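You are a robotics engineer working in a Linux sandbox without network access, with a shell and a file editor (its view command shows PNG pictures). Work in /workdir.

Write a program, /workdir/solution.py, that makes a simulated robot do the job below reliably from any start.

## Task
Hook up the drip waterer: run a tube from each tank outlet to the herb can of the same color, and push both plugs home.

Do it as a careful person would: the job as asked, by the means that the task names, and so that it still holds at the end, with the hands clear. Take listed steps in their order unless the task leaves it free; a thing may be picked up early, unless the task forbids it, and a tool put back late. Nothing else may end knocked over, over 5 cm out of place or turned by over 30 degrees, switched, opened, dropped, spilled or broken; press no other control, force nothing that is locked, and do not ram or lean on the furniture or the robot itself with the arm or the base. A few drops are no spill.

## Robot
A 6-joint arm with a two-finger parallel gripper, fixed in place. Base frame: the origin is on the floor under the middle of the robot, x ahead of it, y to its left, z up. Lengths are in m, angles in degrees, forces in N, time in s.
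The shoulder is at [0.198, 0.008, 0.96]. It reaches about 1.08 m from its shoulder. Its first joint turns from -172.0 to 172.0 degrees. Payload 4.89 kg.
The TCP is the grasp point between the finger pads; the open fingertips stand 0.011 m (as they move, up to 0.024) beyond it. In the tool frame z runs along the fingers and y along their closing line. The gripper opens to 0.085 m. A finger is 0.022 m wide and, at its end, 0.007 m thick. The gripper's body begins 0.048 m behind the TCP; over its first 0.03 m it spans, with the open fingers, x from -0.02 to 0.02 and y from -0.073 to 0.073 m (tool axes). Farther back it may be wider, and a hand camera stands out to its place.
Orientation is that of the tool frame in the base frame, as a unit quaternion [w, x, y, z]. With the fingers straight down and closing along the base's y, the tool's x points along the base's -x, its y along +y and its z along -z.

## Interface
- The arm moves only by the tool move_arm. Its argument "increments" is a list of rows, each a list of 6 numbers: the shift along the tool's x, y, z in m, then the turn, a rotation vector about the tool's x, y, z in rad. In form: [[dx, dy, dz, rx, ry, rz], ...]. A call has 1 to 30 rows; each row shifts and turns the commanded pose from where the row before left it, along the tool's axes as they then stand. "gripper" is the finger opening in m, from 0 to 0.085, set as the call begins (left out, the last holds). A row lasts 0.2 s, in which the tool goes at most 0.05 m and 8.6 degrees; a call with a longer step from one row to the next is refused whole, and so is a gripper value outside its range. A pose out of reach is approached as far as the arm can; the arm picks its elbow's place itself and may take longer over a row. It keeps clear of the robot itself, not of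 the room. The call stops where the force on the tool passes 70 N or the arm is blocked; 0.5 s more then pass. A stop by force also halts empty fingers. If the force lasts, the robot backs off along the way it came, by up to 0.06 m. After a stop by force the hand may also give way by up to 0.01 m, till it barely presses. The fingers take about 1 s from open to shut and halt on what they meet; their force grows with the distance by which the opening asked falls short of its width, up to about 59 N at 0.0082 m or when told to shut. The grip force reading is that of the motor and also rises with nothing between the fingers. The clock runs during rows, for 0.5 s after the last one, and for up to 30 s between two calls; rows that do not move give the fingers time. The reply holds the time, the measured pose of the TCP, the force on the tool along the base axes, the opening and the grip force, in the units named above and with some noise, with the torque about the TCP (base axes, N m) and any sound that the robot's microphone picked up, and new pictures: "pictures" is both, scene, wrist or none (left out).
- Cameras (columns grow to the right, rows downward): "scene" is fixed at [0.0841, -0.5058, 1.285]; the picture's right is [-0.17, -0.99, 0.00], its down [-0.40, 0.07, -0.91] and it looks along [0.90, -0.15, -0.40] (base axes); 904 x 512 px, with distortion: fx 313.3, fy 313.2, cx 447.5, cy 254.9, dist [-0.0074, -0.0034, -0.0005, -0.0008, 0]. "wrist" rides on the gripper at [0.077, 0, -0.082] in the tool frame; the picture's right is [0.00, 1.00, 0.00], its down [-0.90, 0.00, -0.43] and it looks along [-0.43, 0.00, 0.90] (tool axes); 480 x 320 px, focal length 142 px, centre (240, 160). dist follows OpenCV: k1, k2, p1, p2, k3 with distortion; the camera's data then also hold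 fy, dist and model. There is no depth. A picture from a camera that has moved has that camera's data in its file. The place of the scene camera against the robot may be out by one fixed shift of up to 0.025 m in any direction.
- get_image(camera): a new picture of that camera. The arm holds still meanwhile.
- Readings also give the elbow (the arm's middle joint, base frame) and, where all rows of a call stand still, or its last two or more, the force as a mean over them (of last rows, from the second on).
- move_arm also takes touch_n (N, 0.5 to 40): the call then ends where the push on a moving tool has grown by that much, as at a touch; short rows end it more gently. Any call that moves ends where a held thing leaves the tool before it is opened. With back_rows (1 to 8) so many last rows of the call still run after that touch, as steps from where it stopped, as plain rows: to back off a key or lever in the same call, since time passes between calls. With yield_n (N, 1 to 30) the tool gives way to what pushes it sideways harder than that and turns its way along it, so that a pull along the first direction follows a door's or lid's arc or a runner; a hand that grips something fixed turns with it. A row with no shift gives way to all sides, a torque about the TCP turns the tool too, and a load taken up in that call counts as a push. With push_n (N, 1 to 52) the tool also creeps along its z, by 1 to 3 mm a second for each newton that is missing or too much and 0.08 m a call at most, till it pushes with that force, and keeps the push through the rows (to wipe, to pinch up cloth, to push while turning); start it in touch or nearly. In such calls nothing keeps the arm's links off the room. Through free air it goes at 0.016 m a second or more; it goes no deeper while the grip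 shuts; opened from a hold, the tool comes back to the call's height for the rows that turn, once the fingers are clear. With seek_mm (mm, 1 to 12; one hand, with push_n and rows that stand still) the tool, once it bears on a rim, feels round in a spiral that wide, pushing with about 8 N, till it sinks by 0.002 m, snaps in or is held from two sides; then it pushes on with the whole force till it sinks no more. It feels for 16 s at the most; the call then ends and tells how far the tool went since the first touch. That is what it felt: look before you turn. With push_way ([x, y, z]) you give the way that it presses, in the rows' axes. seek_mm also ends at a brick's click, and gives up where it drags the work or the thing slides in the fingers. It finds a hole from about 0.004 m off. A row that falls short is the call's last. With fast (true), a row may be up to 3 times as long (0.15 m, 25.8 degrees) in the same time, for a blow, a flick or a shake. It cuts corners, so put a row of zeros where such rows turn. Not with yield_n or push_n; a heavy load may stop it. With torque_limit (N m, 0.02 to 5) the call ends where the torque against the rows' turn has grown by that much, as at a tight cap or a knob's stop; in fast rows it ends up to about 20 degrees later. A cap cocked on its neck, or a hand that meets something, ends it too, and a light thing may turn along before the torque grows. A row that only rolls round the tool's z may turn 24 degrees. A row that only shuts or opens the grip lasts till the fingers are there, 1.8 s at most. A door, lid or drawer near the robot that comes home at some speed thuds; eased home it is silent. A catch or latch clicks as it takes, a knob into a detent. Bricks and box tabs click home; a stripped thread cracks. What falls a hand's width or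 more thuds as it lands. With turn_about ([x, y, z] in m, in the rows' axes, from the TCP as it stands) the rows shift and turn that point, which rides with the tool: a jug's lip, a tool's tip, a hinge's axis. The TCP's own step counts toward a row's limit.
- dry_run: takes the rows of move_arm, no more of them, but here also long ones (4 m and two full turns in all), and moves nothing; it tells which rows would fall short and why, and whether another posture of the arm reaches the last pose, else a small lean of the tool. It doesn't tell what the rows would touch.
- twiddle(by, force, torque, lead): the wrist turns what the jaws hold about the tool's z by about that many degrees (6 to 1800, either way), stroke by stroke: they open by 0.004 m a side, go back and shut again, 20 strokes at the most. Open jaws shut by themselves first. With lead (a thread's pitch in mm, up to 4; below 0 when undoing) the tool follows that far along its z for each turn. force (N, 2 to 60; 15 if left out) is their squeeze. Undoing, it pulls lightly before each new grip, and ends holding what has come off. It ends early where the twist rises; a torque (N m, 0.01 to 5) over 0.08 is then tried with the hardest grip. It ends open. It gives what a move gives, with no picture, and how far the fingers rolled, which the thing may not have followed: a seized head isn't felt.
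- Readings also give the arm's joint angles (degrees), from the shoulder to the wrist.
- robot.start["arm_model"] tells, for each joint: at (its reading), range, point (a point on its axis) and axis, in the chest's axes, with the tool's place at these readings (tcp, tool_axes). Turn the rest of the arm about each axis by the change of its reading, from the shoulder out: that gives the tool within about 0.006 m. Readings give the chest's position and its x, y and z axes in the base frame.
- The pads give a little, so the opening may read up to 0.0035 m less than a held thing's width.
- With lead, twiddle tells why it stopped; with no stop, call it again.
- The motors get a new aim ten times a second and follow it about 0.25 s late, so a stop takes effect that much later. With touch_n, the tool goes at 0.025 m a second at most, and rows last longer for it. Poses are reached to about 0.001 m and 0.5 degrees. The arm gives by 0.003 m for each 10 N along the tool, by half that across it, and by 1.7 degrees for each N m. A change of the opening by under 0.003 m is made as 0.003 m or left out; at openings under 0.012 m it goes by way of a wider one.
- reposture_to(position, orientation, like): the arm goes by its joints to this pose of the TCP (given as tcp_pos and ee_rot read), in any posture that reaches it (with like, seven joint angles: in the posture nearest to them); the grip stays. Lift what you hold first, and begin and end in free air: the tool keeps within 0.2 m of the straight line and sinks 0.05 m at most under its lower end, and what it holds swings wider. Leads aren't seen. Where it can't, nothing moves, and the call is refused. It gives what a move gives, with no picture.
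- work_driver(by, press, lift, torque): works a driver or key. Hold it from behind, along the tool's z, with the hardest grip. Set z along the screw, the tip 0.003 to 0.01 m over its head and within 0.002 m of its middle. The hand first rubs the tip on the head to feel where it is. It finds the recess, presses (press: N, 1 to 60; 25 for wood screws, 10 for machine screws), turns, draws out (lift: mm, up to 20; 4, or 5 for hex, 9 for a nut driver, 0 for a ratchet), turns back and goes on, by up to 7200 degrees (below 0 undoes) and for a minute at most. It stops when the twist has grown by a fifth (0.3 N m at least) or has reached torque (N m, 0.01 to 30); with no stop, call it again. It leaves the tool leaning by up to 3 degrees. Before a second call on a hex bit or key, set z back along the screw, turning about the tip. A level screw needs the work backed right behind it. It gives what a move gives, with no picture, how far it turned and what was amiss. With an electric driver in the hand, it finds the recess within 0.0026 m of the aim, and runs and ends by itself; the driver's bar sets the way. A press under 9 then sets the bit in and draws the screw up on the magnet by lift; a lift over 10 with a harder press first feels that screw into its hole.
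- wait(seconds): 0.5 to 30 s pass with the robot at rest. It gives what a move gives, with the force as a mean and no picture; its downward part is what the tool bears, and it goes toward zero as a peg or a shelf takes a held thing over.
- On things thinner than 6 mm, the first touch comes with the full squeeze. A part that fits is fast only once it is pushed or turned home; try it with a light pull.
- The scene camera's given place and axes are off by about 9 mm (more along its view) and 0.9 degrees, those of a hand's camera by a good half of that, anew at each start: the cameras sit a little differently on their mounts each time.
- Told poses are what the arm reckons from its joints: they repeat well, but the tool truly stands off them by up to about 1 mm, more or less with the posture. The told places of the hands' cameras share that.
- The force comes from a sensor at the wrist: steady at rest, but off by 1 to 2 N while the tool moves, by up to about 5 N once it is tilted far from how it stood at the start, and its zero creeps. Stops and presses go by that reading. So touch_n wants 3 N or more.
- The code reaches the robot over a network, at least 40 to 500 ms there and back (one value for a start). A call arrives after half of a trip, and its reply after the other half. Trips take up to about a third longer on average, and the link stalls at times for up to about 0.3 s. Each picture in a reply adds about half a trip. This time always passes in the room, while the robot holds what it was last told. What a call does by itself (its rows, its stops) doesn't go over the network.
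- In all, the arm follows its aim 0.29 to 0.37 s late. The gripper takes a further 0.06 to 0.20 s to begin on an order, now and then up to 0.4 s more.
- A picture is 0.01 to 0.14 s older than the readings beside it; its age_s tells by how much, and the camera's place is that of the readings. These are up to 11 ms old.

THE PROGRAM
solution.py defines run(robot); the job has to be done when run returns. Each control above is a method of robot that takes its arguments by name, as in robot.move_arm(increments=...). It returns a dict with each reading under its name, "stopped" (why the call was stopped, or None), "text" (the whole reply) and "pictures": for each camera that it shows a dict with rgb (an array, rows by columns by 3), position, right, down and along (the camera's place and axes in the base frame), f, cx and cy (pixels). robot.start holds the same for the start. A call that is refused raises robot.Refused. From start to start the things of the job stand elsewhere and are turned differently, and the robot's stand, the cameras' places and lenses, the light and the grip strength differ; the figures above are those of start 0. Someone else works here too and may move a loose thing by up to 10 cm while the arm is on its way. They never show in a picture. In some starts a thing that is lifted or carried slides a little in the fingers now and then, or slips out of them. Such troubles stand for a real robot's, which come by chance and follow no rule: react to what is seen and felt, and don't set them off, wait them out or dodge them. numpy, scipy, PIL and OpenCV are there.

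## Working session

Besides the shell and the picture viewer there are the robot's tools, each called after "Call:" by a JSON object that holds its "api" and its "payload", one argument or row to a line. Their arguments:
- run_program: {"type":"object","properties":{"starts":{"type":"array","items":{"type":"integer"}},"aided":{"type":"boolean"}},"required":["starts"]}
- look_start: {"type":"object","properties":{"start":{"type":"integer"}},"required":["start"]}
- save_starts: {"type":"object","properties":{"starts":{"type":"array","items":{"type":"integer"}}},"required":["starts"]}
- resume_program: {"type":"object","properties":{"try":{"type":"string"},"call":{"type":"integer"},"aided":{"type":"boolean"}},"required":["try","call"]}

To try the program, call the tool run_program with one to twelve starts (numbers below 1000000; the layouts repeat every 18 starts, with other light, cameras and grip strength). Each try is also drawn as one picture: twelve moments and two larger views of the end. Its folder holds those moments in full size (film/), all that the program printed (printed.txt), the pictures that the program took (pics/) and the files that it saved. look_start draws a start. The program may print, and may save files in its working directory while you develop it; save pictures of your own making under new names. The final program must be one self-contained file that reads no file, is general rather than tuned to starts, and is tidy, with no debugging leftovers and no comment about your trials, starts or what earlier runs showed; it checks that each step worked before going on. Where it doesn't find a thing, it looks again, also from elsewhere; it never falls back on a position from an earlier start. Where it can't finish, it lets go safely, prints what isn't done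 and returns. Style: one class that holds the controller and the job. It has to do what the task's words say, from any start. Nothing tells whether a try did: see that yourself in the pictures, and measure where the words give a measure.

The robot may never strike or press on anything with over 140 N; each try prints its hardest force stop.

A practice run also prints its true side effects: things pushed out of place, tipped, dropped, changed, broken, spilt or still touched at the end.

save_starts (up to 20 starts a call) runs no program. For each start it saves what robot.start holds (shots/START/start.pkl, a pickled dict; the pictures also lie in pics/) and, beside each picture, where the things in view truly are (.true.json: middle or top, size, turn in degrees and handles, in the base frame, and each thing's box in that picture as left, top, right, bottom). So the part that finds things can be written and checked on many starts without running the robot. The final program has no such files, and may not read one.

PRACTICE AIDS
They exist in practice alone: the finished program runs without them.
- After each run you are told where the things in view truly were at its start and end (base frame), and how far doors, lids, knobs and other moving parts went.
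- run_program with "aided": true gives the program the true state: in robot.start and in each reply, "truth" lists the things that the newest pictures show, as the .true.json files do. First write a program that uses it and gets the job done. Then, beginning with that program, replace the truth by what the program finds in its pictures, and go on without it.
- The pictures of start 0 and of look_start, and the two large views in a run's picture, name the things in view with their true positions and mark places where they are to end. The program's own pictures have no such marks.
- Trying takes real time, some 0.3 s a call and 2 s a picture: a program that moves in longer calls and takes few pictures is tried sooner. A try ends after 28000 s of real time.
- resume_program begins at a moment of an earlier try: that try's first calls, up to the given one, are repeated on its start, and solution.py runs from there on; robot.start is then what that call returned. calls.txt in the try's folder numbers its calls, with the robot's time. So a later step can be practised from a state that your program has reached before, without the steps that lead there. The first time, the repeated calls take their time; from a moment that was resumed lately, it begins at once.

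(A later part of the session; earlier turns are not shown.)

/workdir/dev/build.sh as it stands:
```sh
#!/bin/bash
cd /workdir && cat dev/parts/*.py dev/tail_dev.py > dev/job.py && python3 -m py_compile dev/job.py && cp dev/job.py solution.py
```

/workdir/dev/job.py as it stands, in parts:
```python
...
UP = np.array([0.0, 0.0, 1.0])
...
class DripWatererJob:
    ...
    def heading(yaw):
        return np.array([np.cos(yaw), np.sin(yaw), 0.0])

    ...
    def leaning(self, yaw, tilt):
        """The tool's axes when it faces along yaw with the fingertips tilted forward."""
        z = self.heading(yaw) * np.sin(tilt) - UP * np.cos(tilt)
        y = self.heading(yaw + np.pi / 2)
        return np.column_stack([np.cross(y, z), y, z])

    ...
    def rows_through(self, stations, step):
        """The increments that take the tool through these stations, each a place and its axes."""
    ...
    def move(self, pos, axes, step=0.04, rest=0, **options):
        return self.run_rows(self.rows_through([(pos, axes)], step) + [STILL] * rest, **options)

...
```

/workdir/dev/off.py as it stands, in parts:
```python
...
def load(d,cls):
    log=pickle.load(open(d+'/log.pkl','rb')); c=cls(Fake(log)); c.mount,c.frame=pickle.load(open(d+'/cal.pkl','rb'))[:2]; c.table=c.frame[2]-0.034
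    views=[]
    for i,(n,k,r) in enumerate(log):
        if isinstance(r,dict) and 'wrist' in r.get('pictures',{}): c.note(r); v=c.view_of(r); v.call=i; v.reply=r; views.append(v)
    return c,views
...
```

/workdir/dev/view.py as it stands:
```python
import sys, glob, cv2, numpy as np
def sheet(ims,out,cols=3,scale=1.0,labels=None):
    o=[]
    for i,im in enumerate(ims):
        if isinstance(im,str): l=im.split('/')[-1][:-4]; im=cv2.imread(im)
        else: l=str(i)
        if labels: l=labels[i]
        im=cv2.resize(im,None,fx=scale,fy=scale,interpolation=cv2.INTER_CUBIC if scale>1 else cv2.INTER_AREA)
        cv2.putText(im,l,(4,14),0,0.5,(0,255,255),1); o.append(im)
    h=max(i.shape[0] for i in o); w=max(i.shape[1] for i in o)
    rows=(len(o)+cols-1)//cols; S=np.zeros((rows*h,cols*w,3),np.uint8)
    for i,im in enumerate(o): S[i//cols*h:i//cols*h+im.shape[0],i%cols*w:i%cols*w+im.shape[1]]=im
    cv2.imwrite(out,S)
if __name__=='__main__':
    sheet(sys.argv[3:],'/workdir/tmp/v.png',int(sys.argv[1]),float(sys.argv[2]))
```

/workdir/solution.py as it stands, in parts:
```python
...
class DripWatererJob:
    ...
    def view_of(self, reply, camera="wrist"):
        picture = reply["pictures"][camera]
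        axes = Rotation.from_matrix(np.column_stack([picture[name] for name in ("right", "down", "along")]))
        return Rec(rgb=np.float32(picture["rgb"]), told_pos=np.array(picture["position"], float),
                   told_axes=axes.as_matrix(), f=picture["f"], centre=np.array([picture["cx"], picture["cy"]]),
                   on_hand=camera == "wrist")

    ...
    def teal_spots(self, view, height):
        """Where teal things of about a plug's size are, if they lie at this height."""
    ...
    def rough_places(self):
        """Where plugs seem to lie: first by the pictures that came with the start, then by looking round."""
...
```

View /workdir/runs/036_start113/film.png

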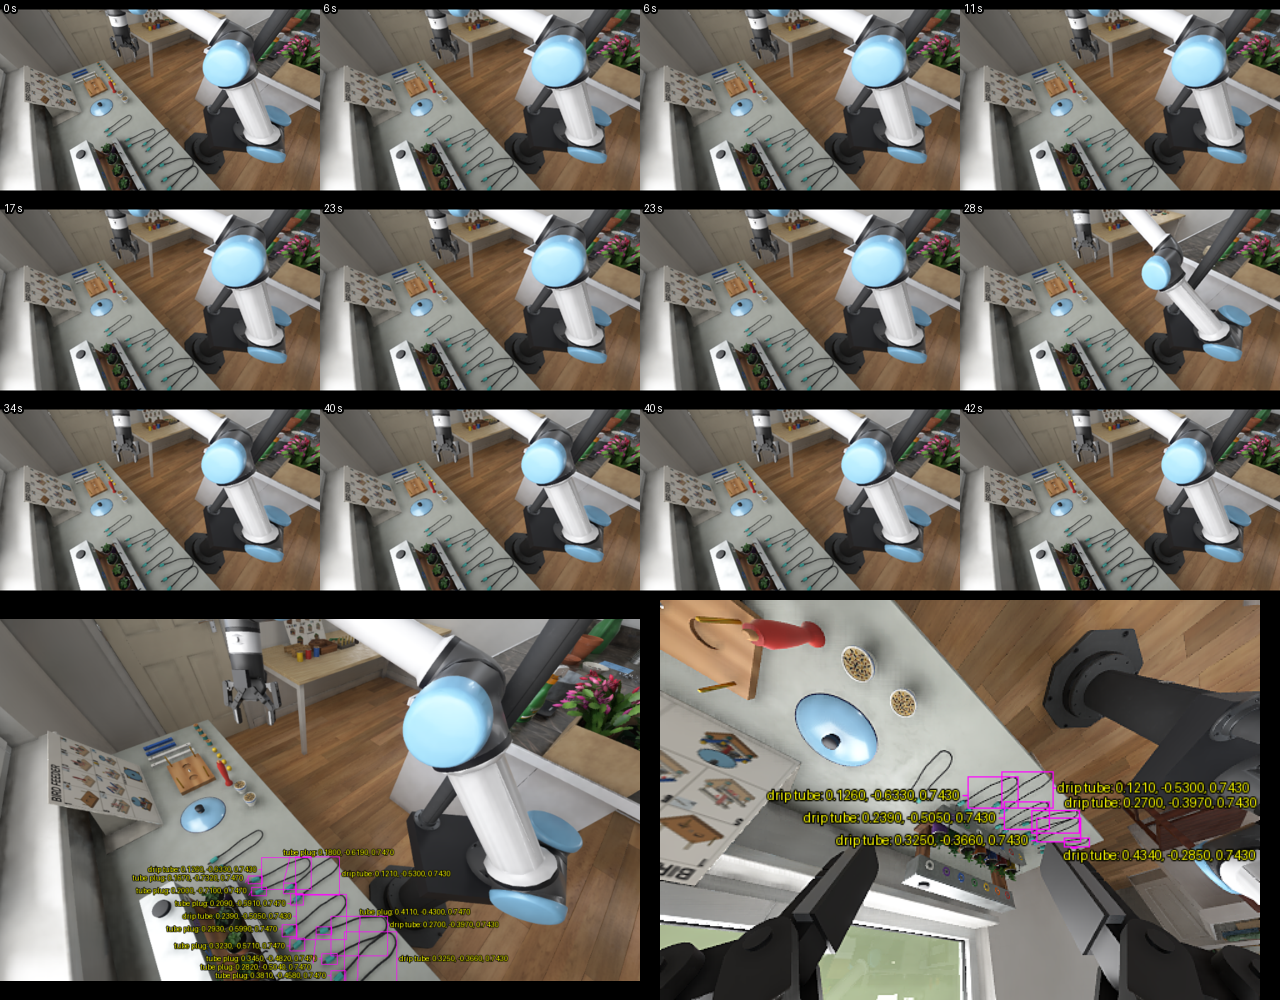

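```bash
cd /workdir && cat runs/036_start113/pics/000_wrist.json; echo; cat runs/036_start113/pics/001_wrist.json; echo; cat runs/036_start113/pics/003_wrist.json; echo; ls shots | head -50; python3 dev/view.py 3 0.9 runs/036_start113/pics/000_wrist.png runs/036_start113/pics/001_wrist.png runs/036_start113/pics/002_wrist.png runs/036_start113/pics/003_wrist.png runs/036_start113/pics/004_wrist.png runs/036_start113/pics/005_wrist.png runs/036_start113/pics/007_wrist.png runs/036_start113/pics/008_wrist.png runs/036_start113/pics/009_wrist.png
```

```text
{"position": [-0.2703, -0.7494, 1.2001], "right": [-0.001, 1.0, 0.0006], "down": [0.9026, 0.0005, 0.4303], "along": [0.4303, 0.0009, -0.9026], "f": 141.9, "cx": 240.0, "cy": 160.0, "age_s": 0.031}
{"position": [-0.2464, -0.7381, 1.1994], "right": [0.0498, 0.9988, 0.001], "down": [0.9015, -0.0454, 0.4303], "along": [0.4298, -0.0205, -0.9027], "f": 141.9, "cx": 240.0, "cy": 160.0, "age_s": 0.05}
{"position": [-0.2466, -0.7384, 1.1987], "right": [0.049, 0.9988, 0.0012], "down": [0.9013, -0.0448, 0.4308], "along": [0.4304, -0.02, -0.9024], "f": 141.9, "cx": 240.0, "cy": 160.0, "age_s": 0.039}
0
1
10
11
12
13
14
15
16
17
18
19
2
20
21
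22
23
24
25
26
27
28
29
3
30
31
32
33
34
35
36
37
4
40
41
42
43
44
45
46
47
48
49
5
50
51
52
53
54
55
```

Call:
{"api": "save_starts", "payload": {
  "starts": [113]
}}

```text
shots/113: start.pkl, pics/000_scene.true.json, pics/000_wrist.true.json
```

View /workdir/tmp/v.png

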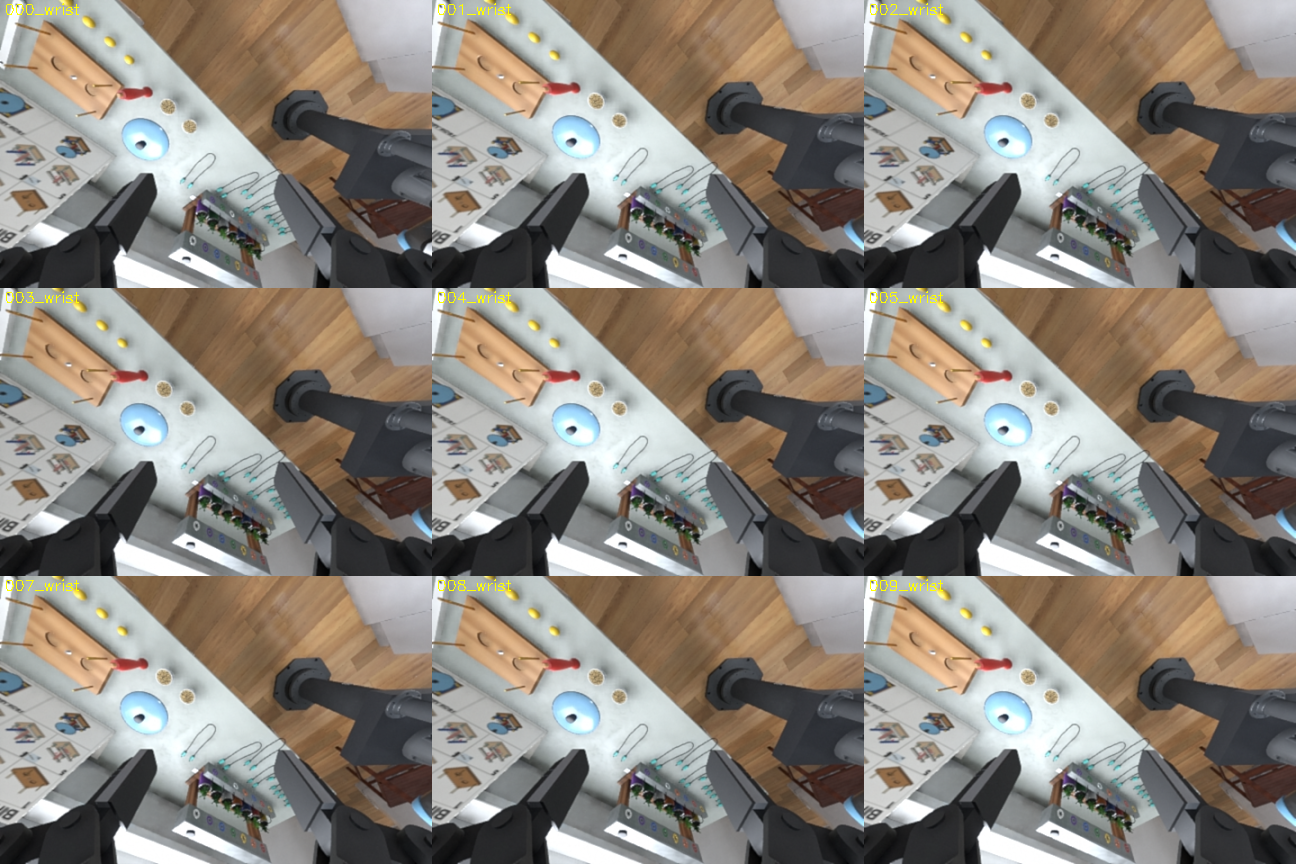

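```bash
cd /workdir && ls shots | wc -l; cat > tmp/rp.py <<'E'
import pickle, sys, json, numpy as np, importlib.util
spec = importlib.util.spec_from_file_location('s', 'solution.py'); S = importlib.util.module_from_spec(spec); spec.loader.exec_module(S)
np.set_printoptions(precision=3, suppress=True)
class R: pass
r = R(); r.start = pickle.load(open('shots/113/start.pkl','rb'))
print(r.start['tcp_pos'], r.start['joint angles'] if 'joint angles' in r.start else r.start.keys())
j = S.DripWatererJob(r)
for n in ('scene','wrist'):
    v = j.view_of(r.start, n); print(n, v.told_pos); print(j.teal_spots(v, .75))
print(next(j.rough_places()))
E
python3 tmp/rp.py
```

```text
79
[-0.193, -0.7515, 1.1191] [-118.3, 45.6, 0.0, 29.1, 74.7, 90.0, -118.4]
scene [ 0.377 -0.502  1.431]
[[ 0.125 -0.873  0.75 ]
 [ 0.15  -0.843  0.75 ]
 [ 0.174 -0.718  0.75 ]
 [ 0.187 -0.606  0.75 ]
 [ 0.207 -0.696  0.75 ]
 [ 0.215 -0.578  0.75 ]
 [ 0.298 -0.587  0.75 ]
 [ 0.289 -0.493  0.75 ]
 [ 0.327 -0.559  0.75 ]
 [ 0.35  -0.472  0.75 ]
 [ 0.383 -0.448  0.75 ]]
wrist [-0.27  -0.749  1.2  ]
[[-0.05  -1.081  0.75 ]
 [-0.068 -0.976  0.75 ]
 [-0.028 -0.961  0.75 ]
 [ 0.122 -0.9    0.75 ]
 [ 0.153 -0.869  0.75 ]
 [ 0.18  -0.734  0.75 ]
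 [ 0.195 -0.615  0.75 ]
 [ 0.217 -0.712  0.75 ]
 [ 0.223 -0.586  0.75 ]
 [ 0.304 -0.491  0.75 ]
 [ 0.315 -0.594  0.75 ]
 [ 0.348 -0.566  0.75 ]
 [ 0.373 -0.471  0.75 ]
 [ 0.425 -0.432  0.75 ]
 [ 0.5   -0.368  0.75 ]]
[ 0.263 -0.618  0.75 ]
```

```bash
cd /workdir && cat dev/exp.sh; cat dev/tail_dev.py; cat > tmp/e_113.py <<'E'

def experiment(j):
    print(j.robot.start['text'][:1500])
    middle = next(j.rough_places()); yaw = np.arctan2(middle[1], middle[0])
    pos, axes = middle + 0.08 * j.heading(yaw + np.pi / 2) + 0.35 * UP, j.leaning(yaw, 0)
    rows = j.rows_through([(pos, axes)], 0.04)
    print('DRY', j.robot.dry_run(increments=rows)['text'])
    r = j.move(pos, axes)
    print('MOVE', r['stopped'], r['text'][:1200])
E
dev/exp.sh tmp/e_113.py
```

```text
#!/bin/bash
# dev/exp.sh expfile: solution.py runs experiment(job) from the start
cd /workdir && dev/build.sh && sed -i 's/^        job.work()$/        experiment(job)/' solution.py && cat >> solution.py <<EOT

def plugs_true(job, reply):
    return [job.local(np.array(t['centre'])) for t in reply.get('truth', []) if t['name'] == 'tube plug']
EOT
cat $1 >> solution.py; python3 -m py_compile solution.py

    def say(self, *words):
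        with np.printoptions(precision=3, suppress=True, linewidth=220):
            words = [round(float(w), 4) if isinstance(w, (float, np.floating)) else w for w in words]
            text = " ".join(str(w) for w in words).replace("np.float64", "").replace("array", "").replace("\n", "")
        print(f"[{len(getattr(self.robot, 'log', [0])) - 1}]", text, file=open("out.txt", "a"))

    def show(self, scene):
        V = scene.views
        w = sum(v.sharp * (self.lay_flat(v, v.open, 0.003) + 1e-3) for v in V) + 1e-9
        im = sum(self.lay_flat(v, v.rgb, 0.003) * (v.sharp * (self.lay_flat(v, v.open, 0.003) + 1e-3))[..., None] for v in V) / w[..., None]
        im = np.uint8(im[..., ::-1]).copy()
        px = lambda p: np.int32(np.round((np.asarray(p)[..., :2] - MAP_FROM) / CELL * 16))[..., ::-1]
        plugs = ([scene.seated] if scene.seated else []) + list(scene.loose)
        cols = [(0, 255, 0), (255, 0, 0), (0, 255, 255), (255, 0, 255), (255, 255, 0), (0, 128, 255), (255, 255, 255)]
        done = []
        for p in plugs:
            if p.partner is not None and not any(q is p.partner for q in done):
                cv2.polylines(im, [px(p.course)], False, (0, 0, 255) if p is scene.seated else cols[len(done) % 7], 1, cv2.LINE_AA, 4)
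                done.append(p)
        for p in scene.loose:
            cv2.line(im, px(p.at), px(p.at + .022 * self.unit(p.turn)), (0, 0, 255) if p.up < 0.008 else (255, 0, 255), 1 if p.partner else 3, cv2.LINE_AA, 4)
        n = len(getattr(self.robot, 'log', [0])) - 1
        scene.picture = im[::-1][25:345, 25:-25].copy()
        if hasattr(self.robot, 'log'):
            cv2.imwrite(f"map_{n:03d}.png", scene.picture)
            self.say("look", len(scene.loose), "costs", np.round([p.cost for p in done]), "doubt", np.round([p.doubt for p in done], 1), "top", np.round([p.course[:, 2].max() for p in done], 3), "under", [(round(t.line[:, 1].mean(), 2), round(o.line[:, 1].mean(), 2)) for t in scene.tubes for o in t.lies_under])

    def checkpoint(self):
        n = len(self.robot.log) - 1 + getattr(self, 'first_call', 0)
        state = {k: v for k, v in self.__dict__.items() if k not in ('robot', 'first_call')}
        state['strangers'] = [(Rec(at=p.at, turn=p.turn), o) for p, o in self.strangers]
        pickle.dump(state, open(f'state_{n:03d}.pkl', 'wb'))
        if len(self.robot.log) > getattr(self, 'max_calls', 1150): raise LookupError('too many calls')


import pickle, time, traceback


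class Logged:
    def __init__(s, robot):
        s.robot = robot; s.start = robot.start; s.Refused = robot.Refused; s.log = [('start', {}, robot.start)]

    def __getattr__(s, name):
        def call(**kw):
            r = getattr(s.robot, name)(**kw); s.log.append((name, kw, r)); return r
        return call


def run(robot):
    L = Logged(robot)
    job = DripWatererJob(L)
    try:
        job.work()
    except Exception:
        job.say(traceback.format_exc().replace("\n", " | ")); print(traceback.format_exc()[-300:])
    finally:
        pickle.dump(L.log, open('log.pkl', 'wb')); pickle.dump((job.mount, job.frame), open('cal.pkl', 'wb'))
```

Call:
{"api": "run_program", "payload": {
  "starts": [113],
  "aided": true
}}

```text
start 113: the program ran to its end; ended at 1 s after 2 calls; force stops 0; side effects: none; picture: runs/038_start113/film.png
truly, at the start (base frame, m): drip tube middle [0.325, -0.366, 0.743]; tube plug middle [0.411, -0.43, 0.747], turned -137.0 degrees; tube plug middle [0.381, -0.458, 0.747], turned -137.0 degrees; drip tube middle [0.27, -0.397, 0.743]; tube plug middle [0.345, -0.482, 0.747], turned -149.0 degrees; tube plug middle [0.282, -0.504, 0.747], turned -159.0 degrees; drip tube middle [0.239, -0.505, 0.743]; tube plug middle [0.323, -0.571, 0.747], turned -138.0 degrees; tube plug middle [0.293, -0.599, 0.747], turned -140.0 degrees; drip tube middle [0.121, -0.53, 0.743]; tube plug middle [0.209, -0.591, 0.747], turned -136.0 degrees; tube plug middle [0.18, -0.619, 0.747], turned -136.0 degrees; drip tube middle [0.126, -0.633, 0.743]; tube plug middle [0.2, -0.71, 0.747], turned -147.0 degrees; tube plug middle [0.167, -0.732, 0.747], turned -147.0 degrees; drip tube middle [0.05, -0.808, 0.743]
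truly, at the end (base frame, m): drip tube middle [0.325, -0.366, 0.743]; tube plug middle [0.411, -0.43, 0.747], turned -137.0 degrees; tube plug middle [0.381, -0.458, 0.747], turned -137.0 degrees; drip tube middle [0.27, -0.397, 0.743]; tube plug middle [0.345, -0.482, 0.747], turned -149.0 degrees; tube plug middle [0.282, -0.504, 0.747], turned -159.0 degrees; drip tube middle [0.239, -0.505, 0.743]; tube plug middle [0.323, -0.571, 0.747], turned -138.0 degrees; tube plug middle [0.293, -0.599, 0.747], turned -140.0 degrees; drip tube middle [0.121, -0.53, 0.743]; tube plug middle [0.209, -0.591, 0.747], turned -136.0 degrees; tube plug middle [0.18, -0.619, 0.747], turned -136.0 degrees; drip tube middle [0.126, -0.633, 0.743]; tube plug middle [0.2, -0.71, 0.747], turned -147.0 degrees; tube plug middle [0.167, -0.732, 0.747], turned -147.0 degrees; drip tube middle [0.05, -0.808, 0.743]
clock: 0.0
tcp_pos: [-0.193, -0.7515, 1.1191]
ee_rot: [0.0, 0.0, 1.0, 0.0]
force: [0.0, 0.0, 0.0]
moment: [0.0, 0.0, 0.0]
finger_gap: 0.0853
grasp_force: 0.0
joint angles: [-118.3, 45.6, 0.0, 29.1, 74.7, 90.0, -118.4]
elbow: [-0.0779, -0.27, 1.2579]
chest position: [0.0001, -0.0, 0.9601]
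chest axes: [[1.0, 0.0004, 0.0], [-0.0004, 1.0, 0.0], [0.0, 0.0, 1.0]]
DRY would fall short: row 1, 2, 3, 4, 5, 6, 7, 8, 9, 10, 11, 12, 13, 14 (row 1: the arm would meet the robot's body; short by 0.015 m and 2.0 degrees; another posture of the arm reaches the last pose)
MOVE None clock: 1.0
tcp_pos: [-0.1693, -0.7443, 1.1185]
ee_rot: [0.0, 0.023, 1.0, 0.0]
force: [0.3, -0.2, 0.3]
moment: [0.01, 0.02, 0.03]
finger_gap: 0.0853
grasp_force: 0.1
joint angles: [-117.0, 42.0, 0.0, 35.5, 77.5, 90.0, -114.3]
elbow: [-0.063, -0.2561, 1.276]
out of reach, approached as far as the arm can: row 1 (row 1: the arm would meet the robot's body; short by 0.015 m and 2.0 degrees)
joints allow a turn about the tool's z of: [280.0, -60.0]
chest position: [0.0002, -0.0, 0.9601]
chest axes: [[1.0, 0.0, -0.0001], [0.0, 1.0, 0.0], [0.0001, 0.0, 1.0]]
```

```bash
cd /workdir; cat > tmp/mast.py <<'E'
import pickle, glob, numpy as np, os
np.set_printoptions(precision=3, suppress=True, linewidth=200)
rows=[]
for d in glob.glob('shots/*'):
    s = pickle.load(open(d+'/start.pkl','rb')); n=int(os.path.basename(d))
    rows.append((n%18, n, np.array(s['pictures']['scene']['position']), np.array(s['tcp_pos']), s['joint angles']))
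for r in sorted(rows, key=lambda r:r[:2]): print(*r)
r = pickle.load(open('runs/038_start113/log.pkl','rb'))
print([k for k in r[-1][2]]); print(r[1][2]); print({k:v for k,v in r[-1][2].items() if 'reach' in k or 'short' in k})
E
python3 tmp/mast.py
```

```text
0 0 [ 0.084 -0.506  1.285] [ 0.225 -0.514  1.179] [-86.6, 4.3, 0.0, 80.2, 84.5, 90.0, -86.6]
0 18 [0.405 0.614 1.289] [ 0.153 -0.41   1.081] [-95.9, -12.3, 0.0, 110.0, 97.7, 90.0, -95.9]
0 36 [0.217 0.465 1.288] [0.589 0.015 1.087] [-13.1, 3.2, 0.0, 94.9, 98.2, 90.0, -13.1]
0 54 [0.419 0.474 1.28 ] [ 0.197 -0.437  1.131] [-89.7, -7.3, 0.0, 98.6, 91.3, 90.0, -89.7]
0 72 [ 0.389 -0.632  1.269] [ 0.255 -0.468  1.117] [-82.7, -0.3, 0.0, 94.1, 93.8, 90.0, -82.7]
1 1 [0.384 0.467 1.292] [ 0.389 -0.252  1.107] [-56.3, -13.5, 0.0, 107.1, 93.6, 89.9, -56.3]
1 19 [ 0.391 -0.644  1.424] [ 0.157 -0.549  1.136] [-93.9, 6.6, 0.0, 84.0, 90.6, 90.0, -94.0]
1 37 [ 0.388 -0.639  1.426] [ 0.154 -0.554  1.097] [-94.1, 7.6, 0.0, 88.5, 96.2, 90.0, -94.2]
1 55 [ 0.391 -0.632  1.428] [ 0.074 -0.456  1.181] [-105.4, -7.3, 0.0, 91.3, 84.0, 90.0, -105.4]
1 73 [ 0.4   -0.651  1.422] [ 0.261 -0.471  1.17 ] [-82.0, 0.5, 0.0, 85.5, 86.0, 90.0, -82.0]
2 2 [0.248 0.483 1.282] [0.591 0.014 1.146] [-13.1, 3.0, 0.0, 86.5, 89.6, 90.1, -13.3]
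2 20 [0.383 0.469 1.286] [ 0.325 -0.419  1.086] [-73.3, -1.5, 0.0, 99.8, 98.4, 90.1, -73.3]
2 56 [ 0.074 -0.638  1.274] [ 0.299 -0.522  1.15 ] [-78.9, 9.0, 0.0, 79.2, 88.2, 90.0, -78.9]
2 74 [ 0.221 -0.627  1.27 ] [ 0.196 -0.51   1.153] [-89.8, 2.6, 0.0, 85.9, 88.5, 90.0, -89.8]
3 3 [ 0.396 -0.505  1.423] [ 0.176 -0.594  1.079] [-91.8, 13.8, 0.0, 83.9, 97.8, 90.0, -91.7]
3 21 [0.419 0.628 1.436] [ 0.552 -0.097  1.111] [-26.7, -1.0, 0.0, 95.6, 94.6, 90.0, -26.6]
3 57 [ 0.07  -0.502  1.268] [ 0.269 -0.491  1.129] [-81.5, 3.4, 0.0, 88.6, 92.0, 90.0, -81.5]
3 75 [ 0.066 -0.653  1.266] [ 0.515 -0.223  1.172] [-41.4, -0.2, 0.0, 86.0, 85.7, 90.0, -41.4]
4 4 [0.405 0.618 1.282] [ 0.479 -0.339  1.095] [-53.4, 4.4, 0.0, 92.4, 96.9, 90.0, -53.4]
4 22 [0.244 0.484 1.436] [ 0.587 -0.099  1.162] [-25.1, 3.7, 0.0, 83.4, 87.0, 90.0, -25.1]
4 40 [0.405 0.471 1.437] [ 0.312 -0.44   1.162] [-75.5, -0.4, 0.0, 87.6, 87.2, 90.0, -75.5]
4 58 [0.392 0.484 1.427] [0.554 0.081 1.135] [-6.2, -1.3, 0.0, 92.4, 91.2, 90.0, -6.2]
4 76 [0.235 0.617 1.289] [ 0.609 -0.013  1.116] [-15.5, 5.5, 0.0, 88.2, 93.7, 90.0, -15.5]
5 5 [ 0.069 -0.649  1.268] [ 0.364 -0.398  1.15 ] [-68.1, -1.3, 0.0, 90.3, 89.0, 90.0, -68.1]
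5 23 [ 0.066 -0.512  1.428] [ 0.372 -0.439  1.101] [-69.0, 4.2, 0.0, 91.8, 96.0, 90.0, -69.0]
5 41 [ 0.225 -0.495  1.423] [ 0.396 -0.356  1.089] [-62.6, -2.4, 0.0, 100.3, 97.9, 90.0, -62.6]
5 59 [ 0.071 -0.651  1.429] [ 0.374 -0.277  1.154] [-60.1, -12.9, 0.0, 99.6, 86.7, 90.0, -60.1]
5 77 [ 0.071 -0.643  1.429] [ 0.505 -0.241  1.184] [-43.8, -0.1, 0.0, 84.1, 84.0, 90.0, -43.8]
5 113 [ 0.377 -0.502  1.431] [-0.193 -0.751  1.119] [-118.3, 45.6, 0.0, 29.1, 74.7, 90.0, -118.4]
6 6 [ 0.066 -0.484  1.429] [ 0.544 -0.048  1.083] [-21.7, -2.7, 0.0, 101.5, 98.8, 90.0, -21.7]
6 24 [ 0.071 -0.504  1.429] [ 0.436 -0.283  1.094] [-53.6, -5.1, 0.0, 102.0, 96.9, 90.0, -53.6]
6 42 [0.382 0.472 1.282] [ 0.391 -0.24   1.163] [-55.1, -14.2, 0.0, 99.4, 85.2, 90.0, -55.2]
6 60 [ 0.077 -0.504  1.274] [ 0.325 -0.427  1.152] [-73.7, -1.1, 0.0, 89.9, 88.8, 90.0, -73.7]
6 78 [ 0.222 -0.506  1.423] [-0.004 -0.538  1.08 ] [-111.1, 5.1, 0.0, 93.8, 99.0, 90.0, -111.2]
7 7 [0.071 0.473 1.445] [0.618 0.003 1.135] [-13.6, 6.7, 0.0, 84.0, 90.7, 90.0, -13.6]
7 25 [0.393 0.467 1.443] [ 0.2   -0.448  1.078] [-89.3, -5.0, 0.0, 104.3, 99.3, 90.0, -89.3]
7 43 [0.423 0.623 1.288] [ 0.376 -0.424  1.085] [-68.0, 3.2, 0.0, 95.3, 98.5, 90.1, -68.0]
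7 61 [ 0.073 -0.637  1.273] [ 0.269 -0.515  1.112] [-81.9, 6.6, 0.0, 87.4, 93.9, 89.9, -81.8]
7 79 [0.414 0.474 1.437] [ 0.238 -0.382  1.169] [-83.5, -12.3, 0.0, 97.1, 84.7, 90.1, -83.6]
8 8 [ 0.233 -0.48   1.431] [ 0.59  -0.1    1.132] [-25.1, 4.2, 0.0, 87.2, 91.3, 90.0, -25.1]
8 26 [ 0.074 -0.507  1.432] [ 0.37  -0.244  1.154] [-58.0, -16.4, 0.0, 102.2, 85.7, 90.0, -58.0]
8 44 [ 0.229 -0.476  1.432] [0.443 0.218 1.125] [12.0, -9.7, 0.0, 101.5, 91.8, 90.0, 12.0]
8 62 [ 0.242 -0.634  1.433] [0.547 0.124 1.148] [-1.2, -1.1, 0.0, 90.4, 89.3, 90.0, -1.2]
9 9 [0.07  0.504 1.428] [0.39  0.398 1.174] [35.4, 1.1, 0.0, 84.3, 85.4, 90.0, 35.3]
9 27 [ 0.231 -0.619  1.282] [0.047 0.522 1.087] [76.5, 2.3, 0.0, 95.9, 98.2, 89.9, 76.5]
9 45 [ 0.408 -0.614  1.291] [0.513 0.167 1.096] [4.1, -3.5, 0.0, 100.3, 96.9, 90.0, 4.1]
9 63 [ 0.389 -0.615  1.451] [0.015 0.617 1.093] [81.7, 15.5, 0.0, 79.6, 95.1, 90.0, 81.7]
10 10 [0.415 0.625 1.276] [0.498 0.136 1.117] [0.3, -7.1, 0.0, 100.4, 93.2, 90.0, 0.3]
10 28 [ 0.227 -0.62   1.278] [0.556 0.068 1.105] [-7.6, -1.0, 0.0, 96.7, 95.7, 90.1, -7.7]
10 46 [ 0.423 -0.477  1.281] [0.319 0.388 1.132] [39.6, -6.1, 0.0, 97.3, 91.3, 90.0, 39.5]
10 64 [ 0.392 -0.62   1.439] [0.561 0.006 1.107] [-14.9, -1.0, 0.0, 96.3, 95.2, 89.9, -14.7]
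11 11 [ 0.403 -0.476  1.431] [0.56  0.019 1.14 ] [-13.4, -1.3, 0.0, 91.7, 90.4, 90.0, -13.4]
11 29 [0.073 0.63  1.278] [ 0.47  -0.174  1.11 ] [-40.5, -8.9, 0.0, 103.0, 94.1, 90.0, -40.4]
11 47 [0.234 0.619 1.284] [0.339 0.317 1.163] [30.2, -12.3, 0.0, 98.0, 85.7, 90.0, 30.3]
11 65 [ 0.079 -0.493  1.437] [0.37  0.242 1.104] [18.0, -16.7, 0.0, 109.9, 93.3, 90.0, 18.0]
12 12 [ 0.238 -0.47   1.446] [0.478 0.242 1.134] [14.0, -3.7, 0.0, 94.9, 91.2, 90.0, 13.9]
12 30 [ 0.241 -0.62   1.291] [0.442 0.314 1.098] [23.7, -1.8, 0.0, 98.4, 96.6, 90.0, 23.7]
12 48 [ 0.08  -0.633  1.286] [0.448 0.159 1.147] [3.6, -12.9, 0.0, 100.8, 87.9, 90.0, 3.6]
12 66 [ 0.222 -0.615  1.446] [0.482 0.375 1.136] [27.9, 7.6, 0.0, 82.9, 90.6, 89.9, 27.9]
13 13 [ 0.418 -0.47   1.444] [-0.124  0.462  1.156] [96.1, -1.7, 0.0, 89.9, 88.2, 89.9, 96.0]
13 31 [ 0.235 -0.628  1.433] [0.542 0.274 1.142] [15.6, 6.2, 0.0, 83.6, 89.9, 90.0, 15.6]
13 49 [0.223 0.646 1.423] [0.024 0.494 1.107] [78.4, -1.8, 0.0, 96.9, 95.0, 89.9, 78.4]
13 67 [ 0.382 -0.617  1.296] [-0.157  0.447  1.177] [100.2, -1.6, 0.0, 86.5, 84.9, 90.0, 100.2]
14 14 [ 0.223 -0.495  1.423] [ 0.133 -0.503  1.139] [-96.9, -0.2, 0.0, 90.8, 90.6, 90.1, -96.8]
14 32 [0.211 0.619 1.441] [ 0.524 -0.129  1.182] [-31.6, -3.7, 0.0, 87.9, 84.3, 90.0, -31.6]
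14 50 [ 0.228 -0.633  1.427] [ 0.413 -0.174  1.106] [-46.2, -16.6, 0.0, 109.4, 92.8, 90.1, -46.2]
14 68 [ 0.046 -0.638  1.425] [ 0.008 -0.474  1.182] [-112.5, -4.4, 0.0, 88.6, 84.3, 90.0, -112.5]
15 15 [ 0.248 -0.485  1.28 ] [0.56  0.033 1.106] [-11.7, -1.1, 0.0, 96.5, 95.5, 90.0, -11.7]
15 33 [ 0.243 -0.482  1.277] [ 0.546 -0.124  1.092] [-29.8, -0.7, 0.0, 98.1, 97.4, 90.0, -29.8]
15 51 [ 0.071 -0.626  1.279] [ 0.395 -0.23   1.089] [-53.6, -14.5, 0.0, 110.5, 96.0, 90.0, -53.6]
15 69 [ 0.415 -0.628  1.273] [ 0.411 -0.31   1.085] [-58.0, -5.4, 0.0, 103.6, 98.3, 90.0, -58.1]
16 16 [0.239 0.637 1.27 ] [0.346 0.406 1.136] [39.2, -2.0, 0.0, 93.0, 91.1, 89.9, 39.1]
16 34 [ 0.081 -0.634  1.287] [0.393 0.28  1.126] [22.2, -10.6, 0.0, 102.0, 91.4, 90.0, 22.2]
16 52 [ 0.412 -0.466  1.289] [0.504 0.062 1.135] [-9.5, -8.8, 0.0, 99.3, 90.6, 89.9, -9.4]
16 70 [ 0.422 -0.471  1.29 ] [0.536 0.017 1.175] [-14.3, -4.6, 0.0, 89.8, 85.2, 90.1, -14.3]
17 17 [ 0.389 -0.636  1.427] [ 0.332 -0.426  1.155] [-72.9, -0.6, 0.0, 88.8, 88.2, 90.0, -73.0]
17 35 [ 0.049 -0.637  1.425] [ 0.055 -0.527  1.123] [-105.3, 2.5, 0.0, 90.4, 92.9, 90.0, -105.3]
17 53 [ 0.386 -0.639  1.427] [ 0.108 -0.452  1.12 ] [-101.0, -7.7, 0.0, 100.6, 92.8, 90.0, -101.1]
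17 71 [ 0.231 -0.647  1.424] [ 0.188 -0.403  1.094] [-90.9, -12.1, 0.0, 107.9, 95.9, 90.0, -90.9]
['stopped', 'text', 'clock', 'tcp_pos', 'ee_rot', 'force', 'moment', 'finger_gap', 'grasp_force', 'joint angles', 'elbow', 'out of reach, approached as far as the arm can', "joints allow a turn about the tool's z of", 'chest position', 'chest axes', 'truth', 'pictures']
{'stopped': None, 'text': "would fall short: row 1, 2, 3, 4, 5, 6, 7, 8, 9, 10, 11, 12, 13, 14 (row 1: the arm would meet the robot's body; short by 0.015 m and 2.0 degrees; another posture of the arm reaches the last pose)", 'would fall short': "row 1, 2, 3, 4, 5, 6, 7, 8, 9, 10, 11, 12, 13, 14 (row 1: the arm would meet the robot's body; short by 0.015 m and 2.0 degrees; another posture of the arm reaches the last pose)", 'truth': [{'name': 'drip tube', 'centre': [0.325, -0.366, 0.743], 'corners': [[0.293, -0.305, 0.742], [0.268, -0.324, 0.742], [0.367, -0.443, 0.747], [0.396, -0.415, 0.747]], 'top_z': 0.747}, {'name': 'tube plug', 'centre': [0.411, -0.43, 0.747], 'size': [0.015, 0.015, 0.044], 'yaw': -137.0, 'tilt': 90, 'foot_top_z': [0.74, 0.755]}, {'name': 'tube plug', 'centre': [0.381, -0.458, 0.747], 'size': [0.015, 0.015, 0.044], 'yaw': -137.0, 'tilt': 90, 'foot_top_z': [0.74, 0.755]}, {'name': 'drip tube', 'centre': [0.27, -0.397, 0.743], 'corners': [[0.258, -0.328, 0.742], [0.232, -0.336, 0.742], [0.275, -0.484, 0.747], [0.334, -0.464, 0.747]], 'top_z': 0.747}, {'name': 'tube plug', 'centre': [0.345, -0.482, 0.747], 'size': [0.015, 0.015, 0.044], 'yaw': -149.0, 'tilt': 90, 'foot_top_z': [0.74, 0.755]}, {'name': 'tube plug', 'centre': [0.282, -0.504, 0.747], 'size': [0.015, 0.015, 0.044], 'yaw': -159.0, 'tilt': 90, 'foot_top_z': [0.74, 0.755]}, {'name': 'drip tube', 'centre': [0.239, -0.505, 0.743],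 'corners': [[0.207, -0.444, 0.742], [0.182, -0.462, 0.742], [0.279, -0.583, 0.747], [0.309, -0.555, 0.747]], 'top_z': 0.747}, {'name': 'tube plug', 'centre': [0.323, -0.571, 0.747], 'size': [0.015, 0.015, 0.044], 'yaw': -138.0, 'tilt': 90, 'foot_top_z': [0.74, 0.755]}, {'name': 'tube plug', 'centre': [0.293, -0.599, 0.747], 'size': [0.015, 0.015, 0.044], 'yaw': -140.0, 'tilt': 90, 'foot_top_z': [0.74, 0.755]}, {'name': 'drip tube', 'centre': [0.121, -0.53, 0.743], 'corners': [[0.081, -0.47, 0.742], [0.062, -0.489, 0.742], [0.166, -0.604, 0.747], [0.194, -0.576, 0.747]], 'top_z': 0.747}, {'name': 'tube plug', 'centre': [0.209, -0.591, 0.747], 'size': [0.015, 0.015, 0.044], 'yaw': -136.0, 'tilt': 90, 'foot_top_z': [0.74, 0.755]}, {'name': 'tube plug', 'centre': [0.18, -0.619, 0.747], 'size': [0.015, 0.015, 0.044], 'yaw': -136.0, 'tilt': 90, 'foot_top_z': [0.74, 0.755]}, {'name': 'drip tube', 'centre': [0.126, -0.633, 0.743], 'corners': [[0.099, -0.566, 0.742], [0.076, -0.581, 0.742], [0.155, -0.714, 0.747], [0.189, -0.693, 0.747]], 'top_z': 0.747}, {'name': 'tube plug', 'centre': [0.2, -0.71, 0.747], 'size': [0.015, 0.015, 0.044], 'yaw': -147.0, 'tilt': 90, 'foot_top_z': [0.74, 0.755]}, {'name': 'tube plug', 'centre': [0.167, -0.732, 0.747], 'size': [0.015, 0.015, 0.044], 'yaw': -147.0, 'tilt': 90, 'foot_top_z': [0.74, 0.755]}, {'name': 'drip tube', 'centre': [0.05, -0.808, 0.743], 'corners': [[0.128, -0.846, 0.747], [0.004, -0.753, 0.742], [-0.013, -0.774, 0.742], [0.102, -0.877, 0.747]], 'top_z': 0.747}], 'pictures': {}}
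{'out of reach, approached as far as the arm can': "row 1 (row 1: the arm would meet the robot's body; short by 0.015 m and 2.0 degrees)"}
```

```bash
cd /workdir && cat > tmp/short.py <<'E'
import pickle, glob, collections, sys
for d in sorted(glob.glob('runs/0[23]*')):
    try: L = pickle.load(open(d+'/log.pkl','rb'))
    except Exception: continue
    hits=[(i,[l for l in r['text'].split('\n') if 'out of reach' in l or 'short by' in l][0][-110:]) for i,(n,k,r) in enumerate(L) if 'short by' in r.get('text','') or 'out of reach' in r.get('text','')]
    if hits: print(d, len(L), len(hits), hits[:3]); sys.stdout.flush()
E
timeout 560 python3 tmp/short.py
```

```text
runs/025_start32 789 4 [(69, "ed as far as the arm can: row 5 (row 5: the arm would meet the robot's body; short by 0.004 m and 0.0 degrees)"), (387, "ed as far as the arm can: row 5 (row 5: the arm would meet the robot's body; short by 0.004 m and 0.0 degrees)"), (471, "ed as far as the arm can: row 2 (row 2: the arm would meet the robot's body; short by 0.013 m and 2.0 degrees)")]
runs/029_start37 524 1 [(474, " as far as the arm can: row 13 (row 13: the arm would meet the robot's body; short by 0.012 m and 4.0 degrees)")]Traceback (most recent call last):
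  File "/workdir/tmp/short.py", line 5, in <module>
    hits=[(i,[l for l in r['text'].split('\n') if 'out of reach' in l or 'short by' in l][0][-110:]) for i,(n,k,r) in enumerate(L) if 'short by' in r.get('text','') or 'out of reach' in r.get('text','')]
                                                                                                           ^^^^^^^
ValueError: too many values to unpack (expected 3)
```

```bash
cd /workdir && cat > tmp/short.py <<'E'
import pickle, glob, collections, sys, numpy as np
from multiprocessing import Pool
K='out of reach, approached as far as the arm can'
def f(d):
    try: L = pickle.load(open(d+'/log.pkl','rb'))
    except Exception: return None
    L=[l for l in L if len(l)==3]
    try: cam = L[0][2]['pictures']['scene']['position']
    except Exception: cam=None
    return d, len(L), cam, [(i, r[K][-75:], r['tcp_pos'], r['joint angles'], r['elbow'], len(k.get('increments',[]))) for i,(n,k,r) in enumerate(L) if K in r]
if __name__=='__main__':
    n=0
    with Pool(4) as p:
        for x in p.imap(f, sorted(glob.glob('runs/0[123]*'))):
            if x: n+=1
            if x and x[3]:
                print(x[:3], len(x[3]))
                for h in x[3][:6]: print('    ', *h)
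    print(n)
E
timeout 560 python3 tmp/short.py
```

```text
('runs/015_start1', 575, array([0.3841, 0.4667, 1.2921])) 90
     67 w 8: the arm would meet the robot's body; short by 0.017 m and 6.0 degrees) [-0.0027, -0.6205, 0.9086] [-109.3, 23.9, 0.0, 96.1, 118.7, 87.2, -113.1] [0.01, -0.1649, 1.3489] 19
     68 w 1: the arm would meet the robot's body; short by 0.032 m and 7.0 degrees) [-0.0027, -0.6206, 0.9085] [-109.3, 24.0, 0.0, 96.0, 118.6, 87.2, -113.1] [0.0098, -0.1648, 1.348] 5
     69 w 1: the arm would meet the robot's body; short by 0.033 m and 7.0 degrees) [-0.0027, -0.6206, 0.9085] [-109.3, 24.0, 0.0, 96.0, 118.6, 87.2, -113.1] [0.0098, -0.1648, 1.348] 9
     72 w 1: the arm would meet the robot's body; short by 0.033 m and 7.0 degrees) [-0.0027, -0.6206, 0.9085] [-109.3, 24.0, 0.0, 96.0, 118.6, 87.2, -113.1] [0.0098, -0.1648, 1.348] 7
     73 w 1: the arm would meet the robot's body; short by 0.029 m and 7.0 degrees) [-0.0027, -0.6206, 0.9085] [-109.3, 24.0, 0.0, 96.0, 118.6, 87.2, -113.1] [0.0098, -0.1648, 1.348] 9
     74 w 1: the arm would meet the robot's body; short by 0.019 m and 7.0 degrees) [-0.0027, -0.6206, 0.9085] [-109.3, 24.0, 0.0, 96.0, 118.6, 87.2, -113.1] [0.0098, -0.1648, 1.348] 17
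('runs/015_start14', 579, array([ 0.2229, -0.4949,  1.4228])) 66
     71 w 8: the arm would meet the robot's body; short by 0.009 m and 0.0 degrees) [0.0711, -0.4141, 0.9375] [-107.4, -6.0, 0.0, 127.2, 121.5, 89.9, 63.4] [0.0801, 0.0402, 1.383] 19
     72 w 1: the arm would meet the robot's body; short by 0.047 m and 0.0 degrees) [0.0711, -0.4143, 0.9376] [-107.4, -5.9, 0.0, 127.2, 121.5, 89.9, 63.4] [0.0801, 0.0402, 1.383] 4
     73 w 1: the arm would meet the robot's body; short by 0.038 m and 0.0 degrees) [0.0711, -0.4142, 0.9376] [-107.4, -5.9, 0.0, 127.2, 121.5, 89.9, 63.4] [0.0801, 0.0402, 1.383] 9
     75 w 1: the arm would meet the robot's body; short by 0.039 m and 0.0 degrees) [0.0711, -0.4142, 0.9376] [-107.4, -5.9, 0.0, 127.2, 121.5, 89.9, 63.4] [0.0801, 0.0402, 1.383] 7
     76 w 1: the arm would meet the robot's body; short by 0.044 m and 0.0 degrees) [0.0711, -0.4142, 0.9376] [-107.4, -5.9, 0.0, 127.2, 121.5, 89.9, 63.4] [0.0801, 0.0402, 1.383] 8
     77 w 1: the arm would meet the robot's body; short by 0.035 m and 2.0 degrees) [0.0711, -0.4142, 0.9376] [-107.4, -5.9, 0.0, 127.2, 121.5, 89.9, 63.4] [0.0801, 0.0402, 1.383] 16
('runs/016_start14', 647, array([ 0.2229, -0.4949,  1.4228])) 2
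     472 w 2: the arm would meet the robot's body; short by 0.011 m and 2.0 degrees) [0.0887, -0.4126, 0.9041] [-105.9, -5.2, 0.0, 134.6, 135.4, 88.4, -15.9] [0.0771, 0.0348, 1.383] 8
     545 w 2: the arm would meet the robot's body; short by 0.003 m and 1.0 degrees) [0.0868, -0.4194, 0.9074] [-106.2, -5.1, 0.0, 134.4, 136.5, 87.9, -15.8] [0.0771, 0.0339, 1.3829] 8
('runs/019_start14', 108, array([ 0.2229, -0.4949,  1.4228])) 2
     77 w 2: the arm would meet the robot's body; short by 0.007 m and 1.0 degrees) [0.0878, -0.4162, 0.9056] [-105.9, -4.9, 0.0, 134.3, 135.6, 88.4, -15.8] [0.077, 0.0331, 1.383] 8
     78 w 7: the arm would meet the robot's body; short by 0.004 m and 0.0 degrees) [0.0864, -0.4253, 0.9097] [-106.3, -4.7, 0.0, 134.0, 137.3, 87.5, -15.6] [0.0769, 0.032, 1.3842] 8
('runs/025_start32', 789, array([0.2112, 0.6188, 1.4409])) 4
     69 w 5: the arm would meet the robot's body; short by 0.004 m and 0.0 degrees) [0.0849, -0.4271, 0.9085] [-106.5, -4.4, 0.0, 133.9, 137.5, 87.3, -16.6] [0.076, 0.0289, 1.384] 6
     387 w 5: the arm would meet the robot's body; short by 0.004 m and 0.0 degrees) [0.085, -0.4273, 0.909] [-106.5, -4.5, 0.0, 134.0, 137.7, 87.3, -16.6] [0.0761, 0.0301, 1.384] 6
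     471 w 2: the arm would meet the robot's body; short by 0.013 m and 2.0 degrees) [0.0883, -0.4125, 0.9047] [-106.2, -5.3, 0.0, 134.6, 135.2, 88.1, -16.2] [0.0779, 0.036, 1.383] 8
     553 w 2: the arm would meet the robot's body; short by 0.005 m and 1.0 degrees) [0.0865, -0.4199, 0.9074] [-106.1, -4.9, 0.0, 134.2, 136.2, 88.0, -16.0] [0.0772, 0.033, 1.3829] 8
('runs/029_start37', 524, array([ 0.388 , -0.6392,  1.426 ])) 1
     474  13: the arm would meet the robot's body; short by 0.012 m and 4.0 degrees) [0.054, -0.6059, 0.8461] [-108.5, 23.5, 0.0, 115.5, 151.7, 77.5, -44.8] [0.0129, -0.163, 1.3501] 25
('runs/034_start85', 904, array([0.2243, 0.6445, 1.4231])) 4
     385  18: the arm would meet the robot's body; short by 0.004 m and 7.0 degrees) [0.159, 0.3739, 1.2271] [55.0, -15.9, 0.0, 91.1, 75.3, 90.2, 26.7] [-0.0119, -0.091, 1.369] 30
     477  26: the arm would meet the robot's body; short by 0.004 m and 1.0 degrees) [0.1819, 0.3613, 1.2296] [50.9, -16.2, 0.0, 90.7, 74.0, 90.2, 30.1] [-0.0199, -0.0871, 1.368] 30
     681  17: the arm would meet the robot's body; short by 0.004 m and 6.0 degrees) [0.1585, 0.374, 1.2275] [54.9, -16.0, 0.0, 91.2, 75.4, 89.9, 22.1] [-0.0131, -0.092, 1.369] 30
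     682 w 1: the arm would meet the robot's body; short by 0.012 m and 0.0 degrees) [0.1574, 0.3755, 1.2252] [55.2, -15.9, 0.0, 91.4, 75.7, 89.9, 22.4] [-0.0118, -0.0921, 1.3689] 13
('runs/038_start113', 3, array([ 0.3765, -0.5024,  1.4307])) 1
     2 w 1: the arm would meet the robot's body; short by 0.015 m and 2.0 degrees) [-0.1693, -0.7443, 1.1185] [-117.0, 42.0, 0.0, 35.5, 77.5, 90.0, -114.3] [-0.063, -0.2561, 1.276] 14
108
```

```bash
cd /workdir && python3 dev/view.py 2 0.8 shots/113/pics/000_scene.png shots/3/pics/000_scene.png shots/37/pics/000_scene.png shots/32/pics/000_scene.png shots/4/pics/000_scene.png shots/63/pics/000_scene.png
```

```text
(no output)
```

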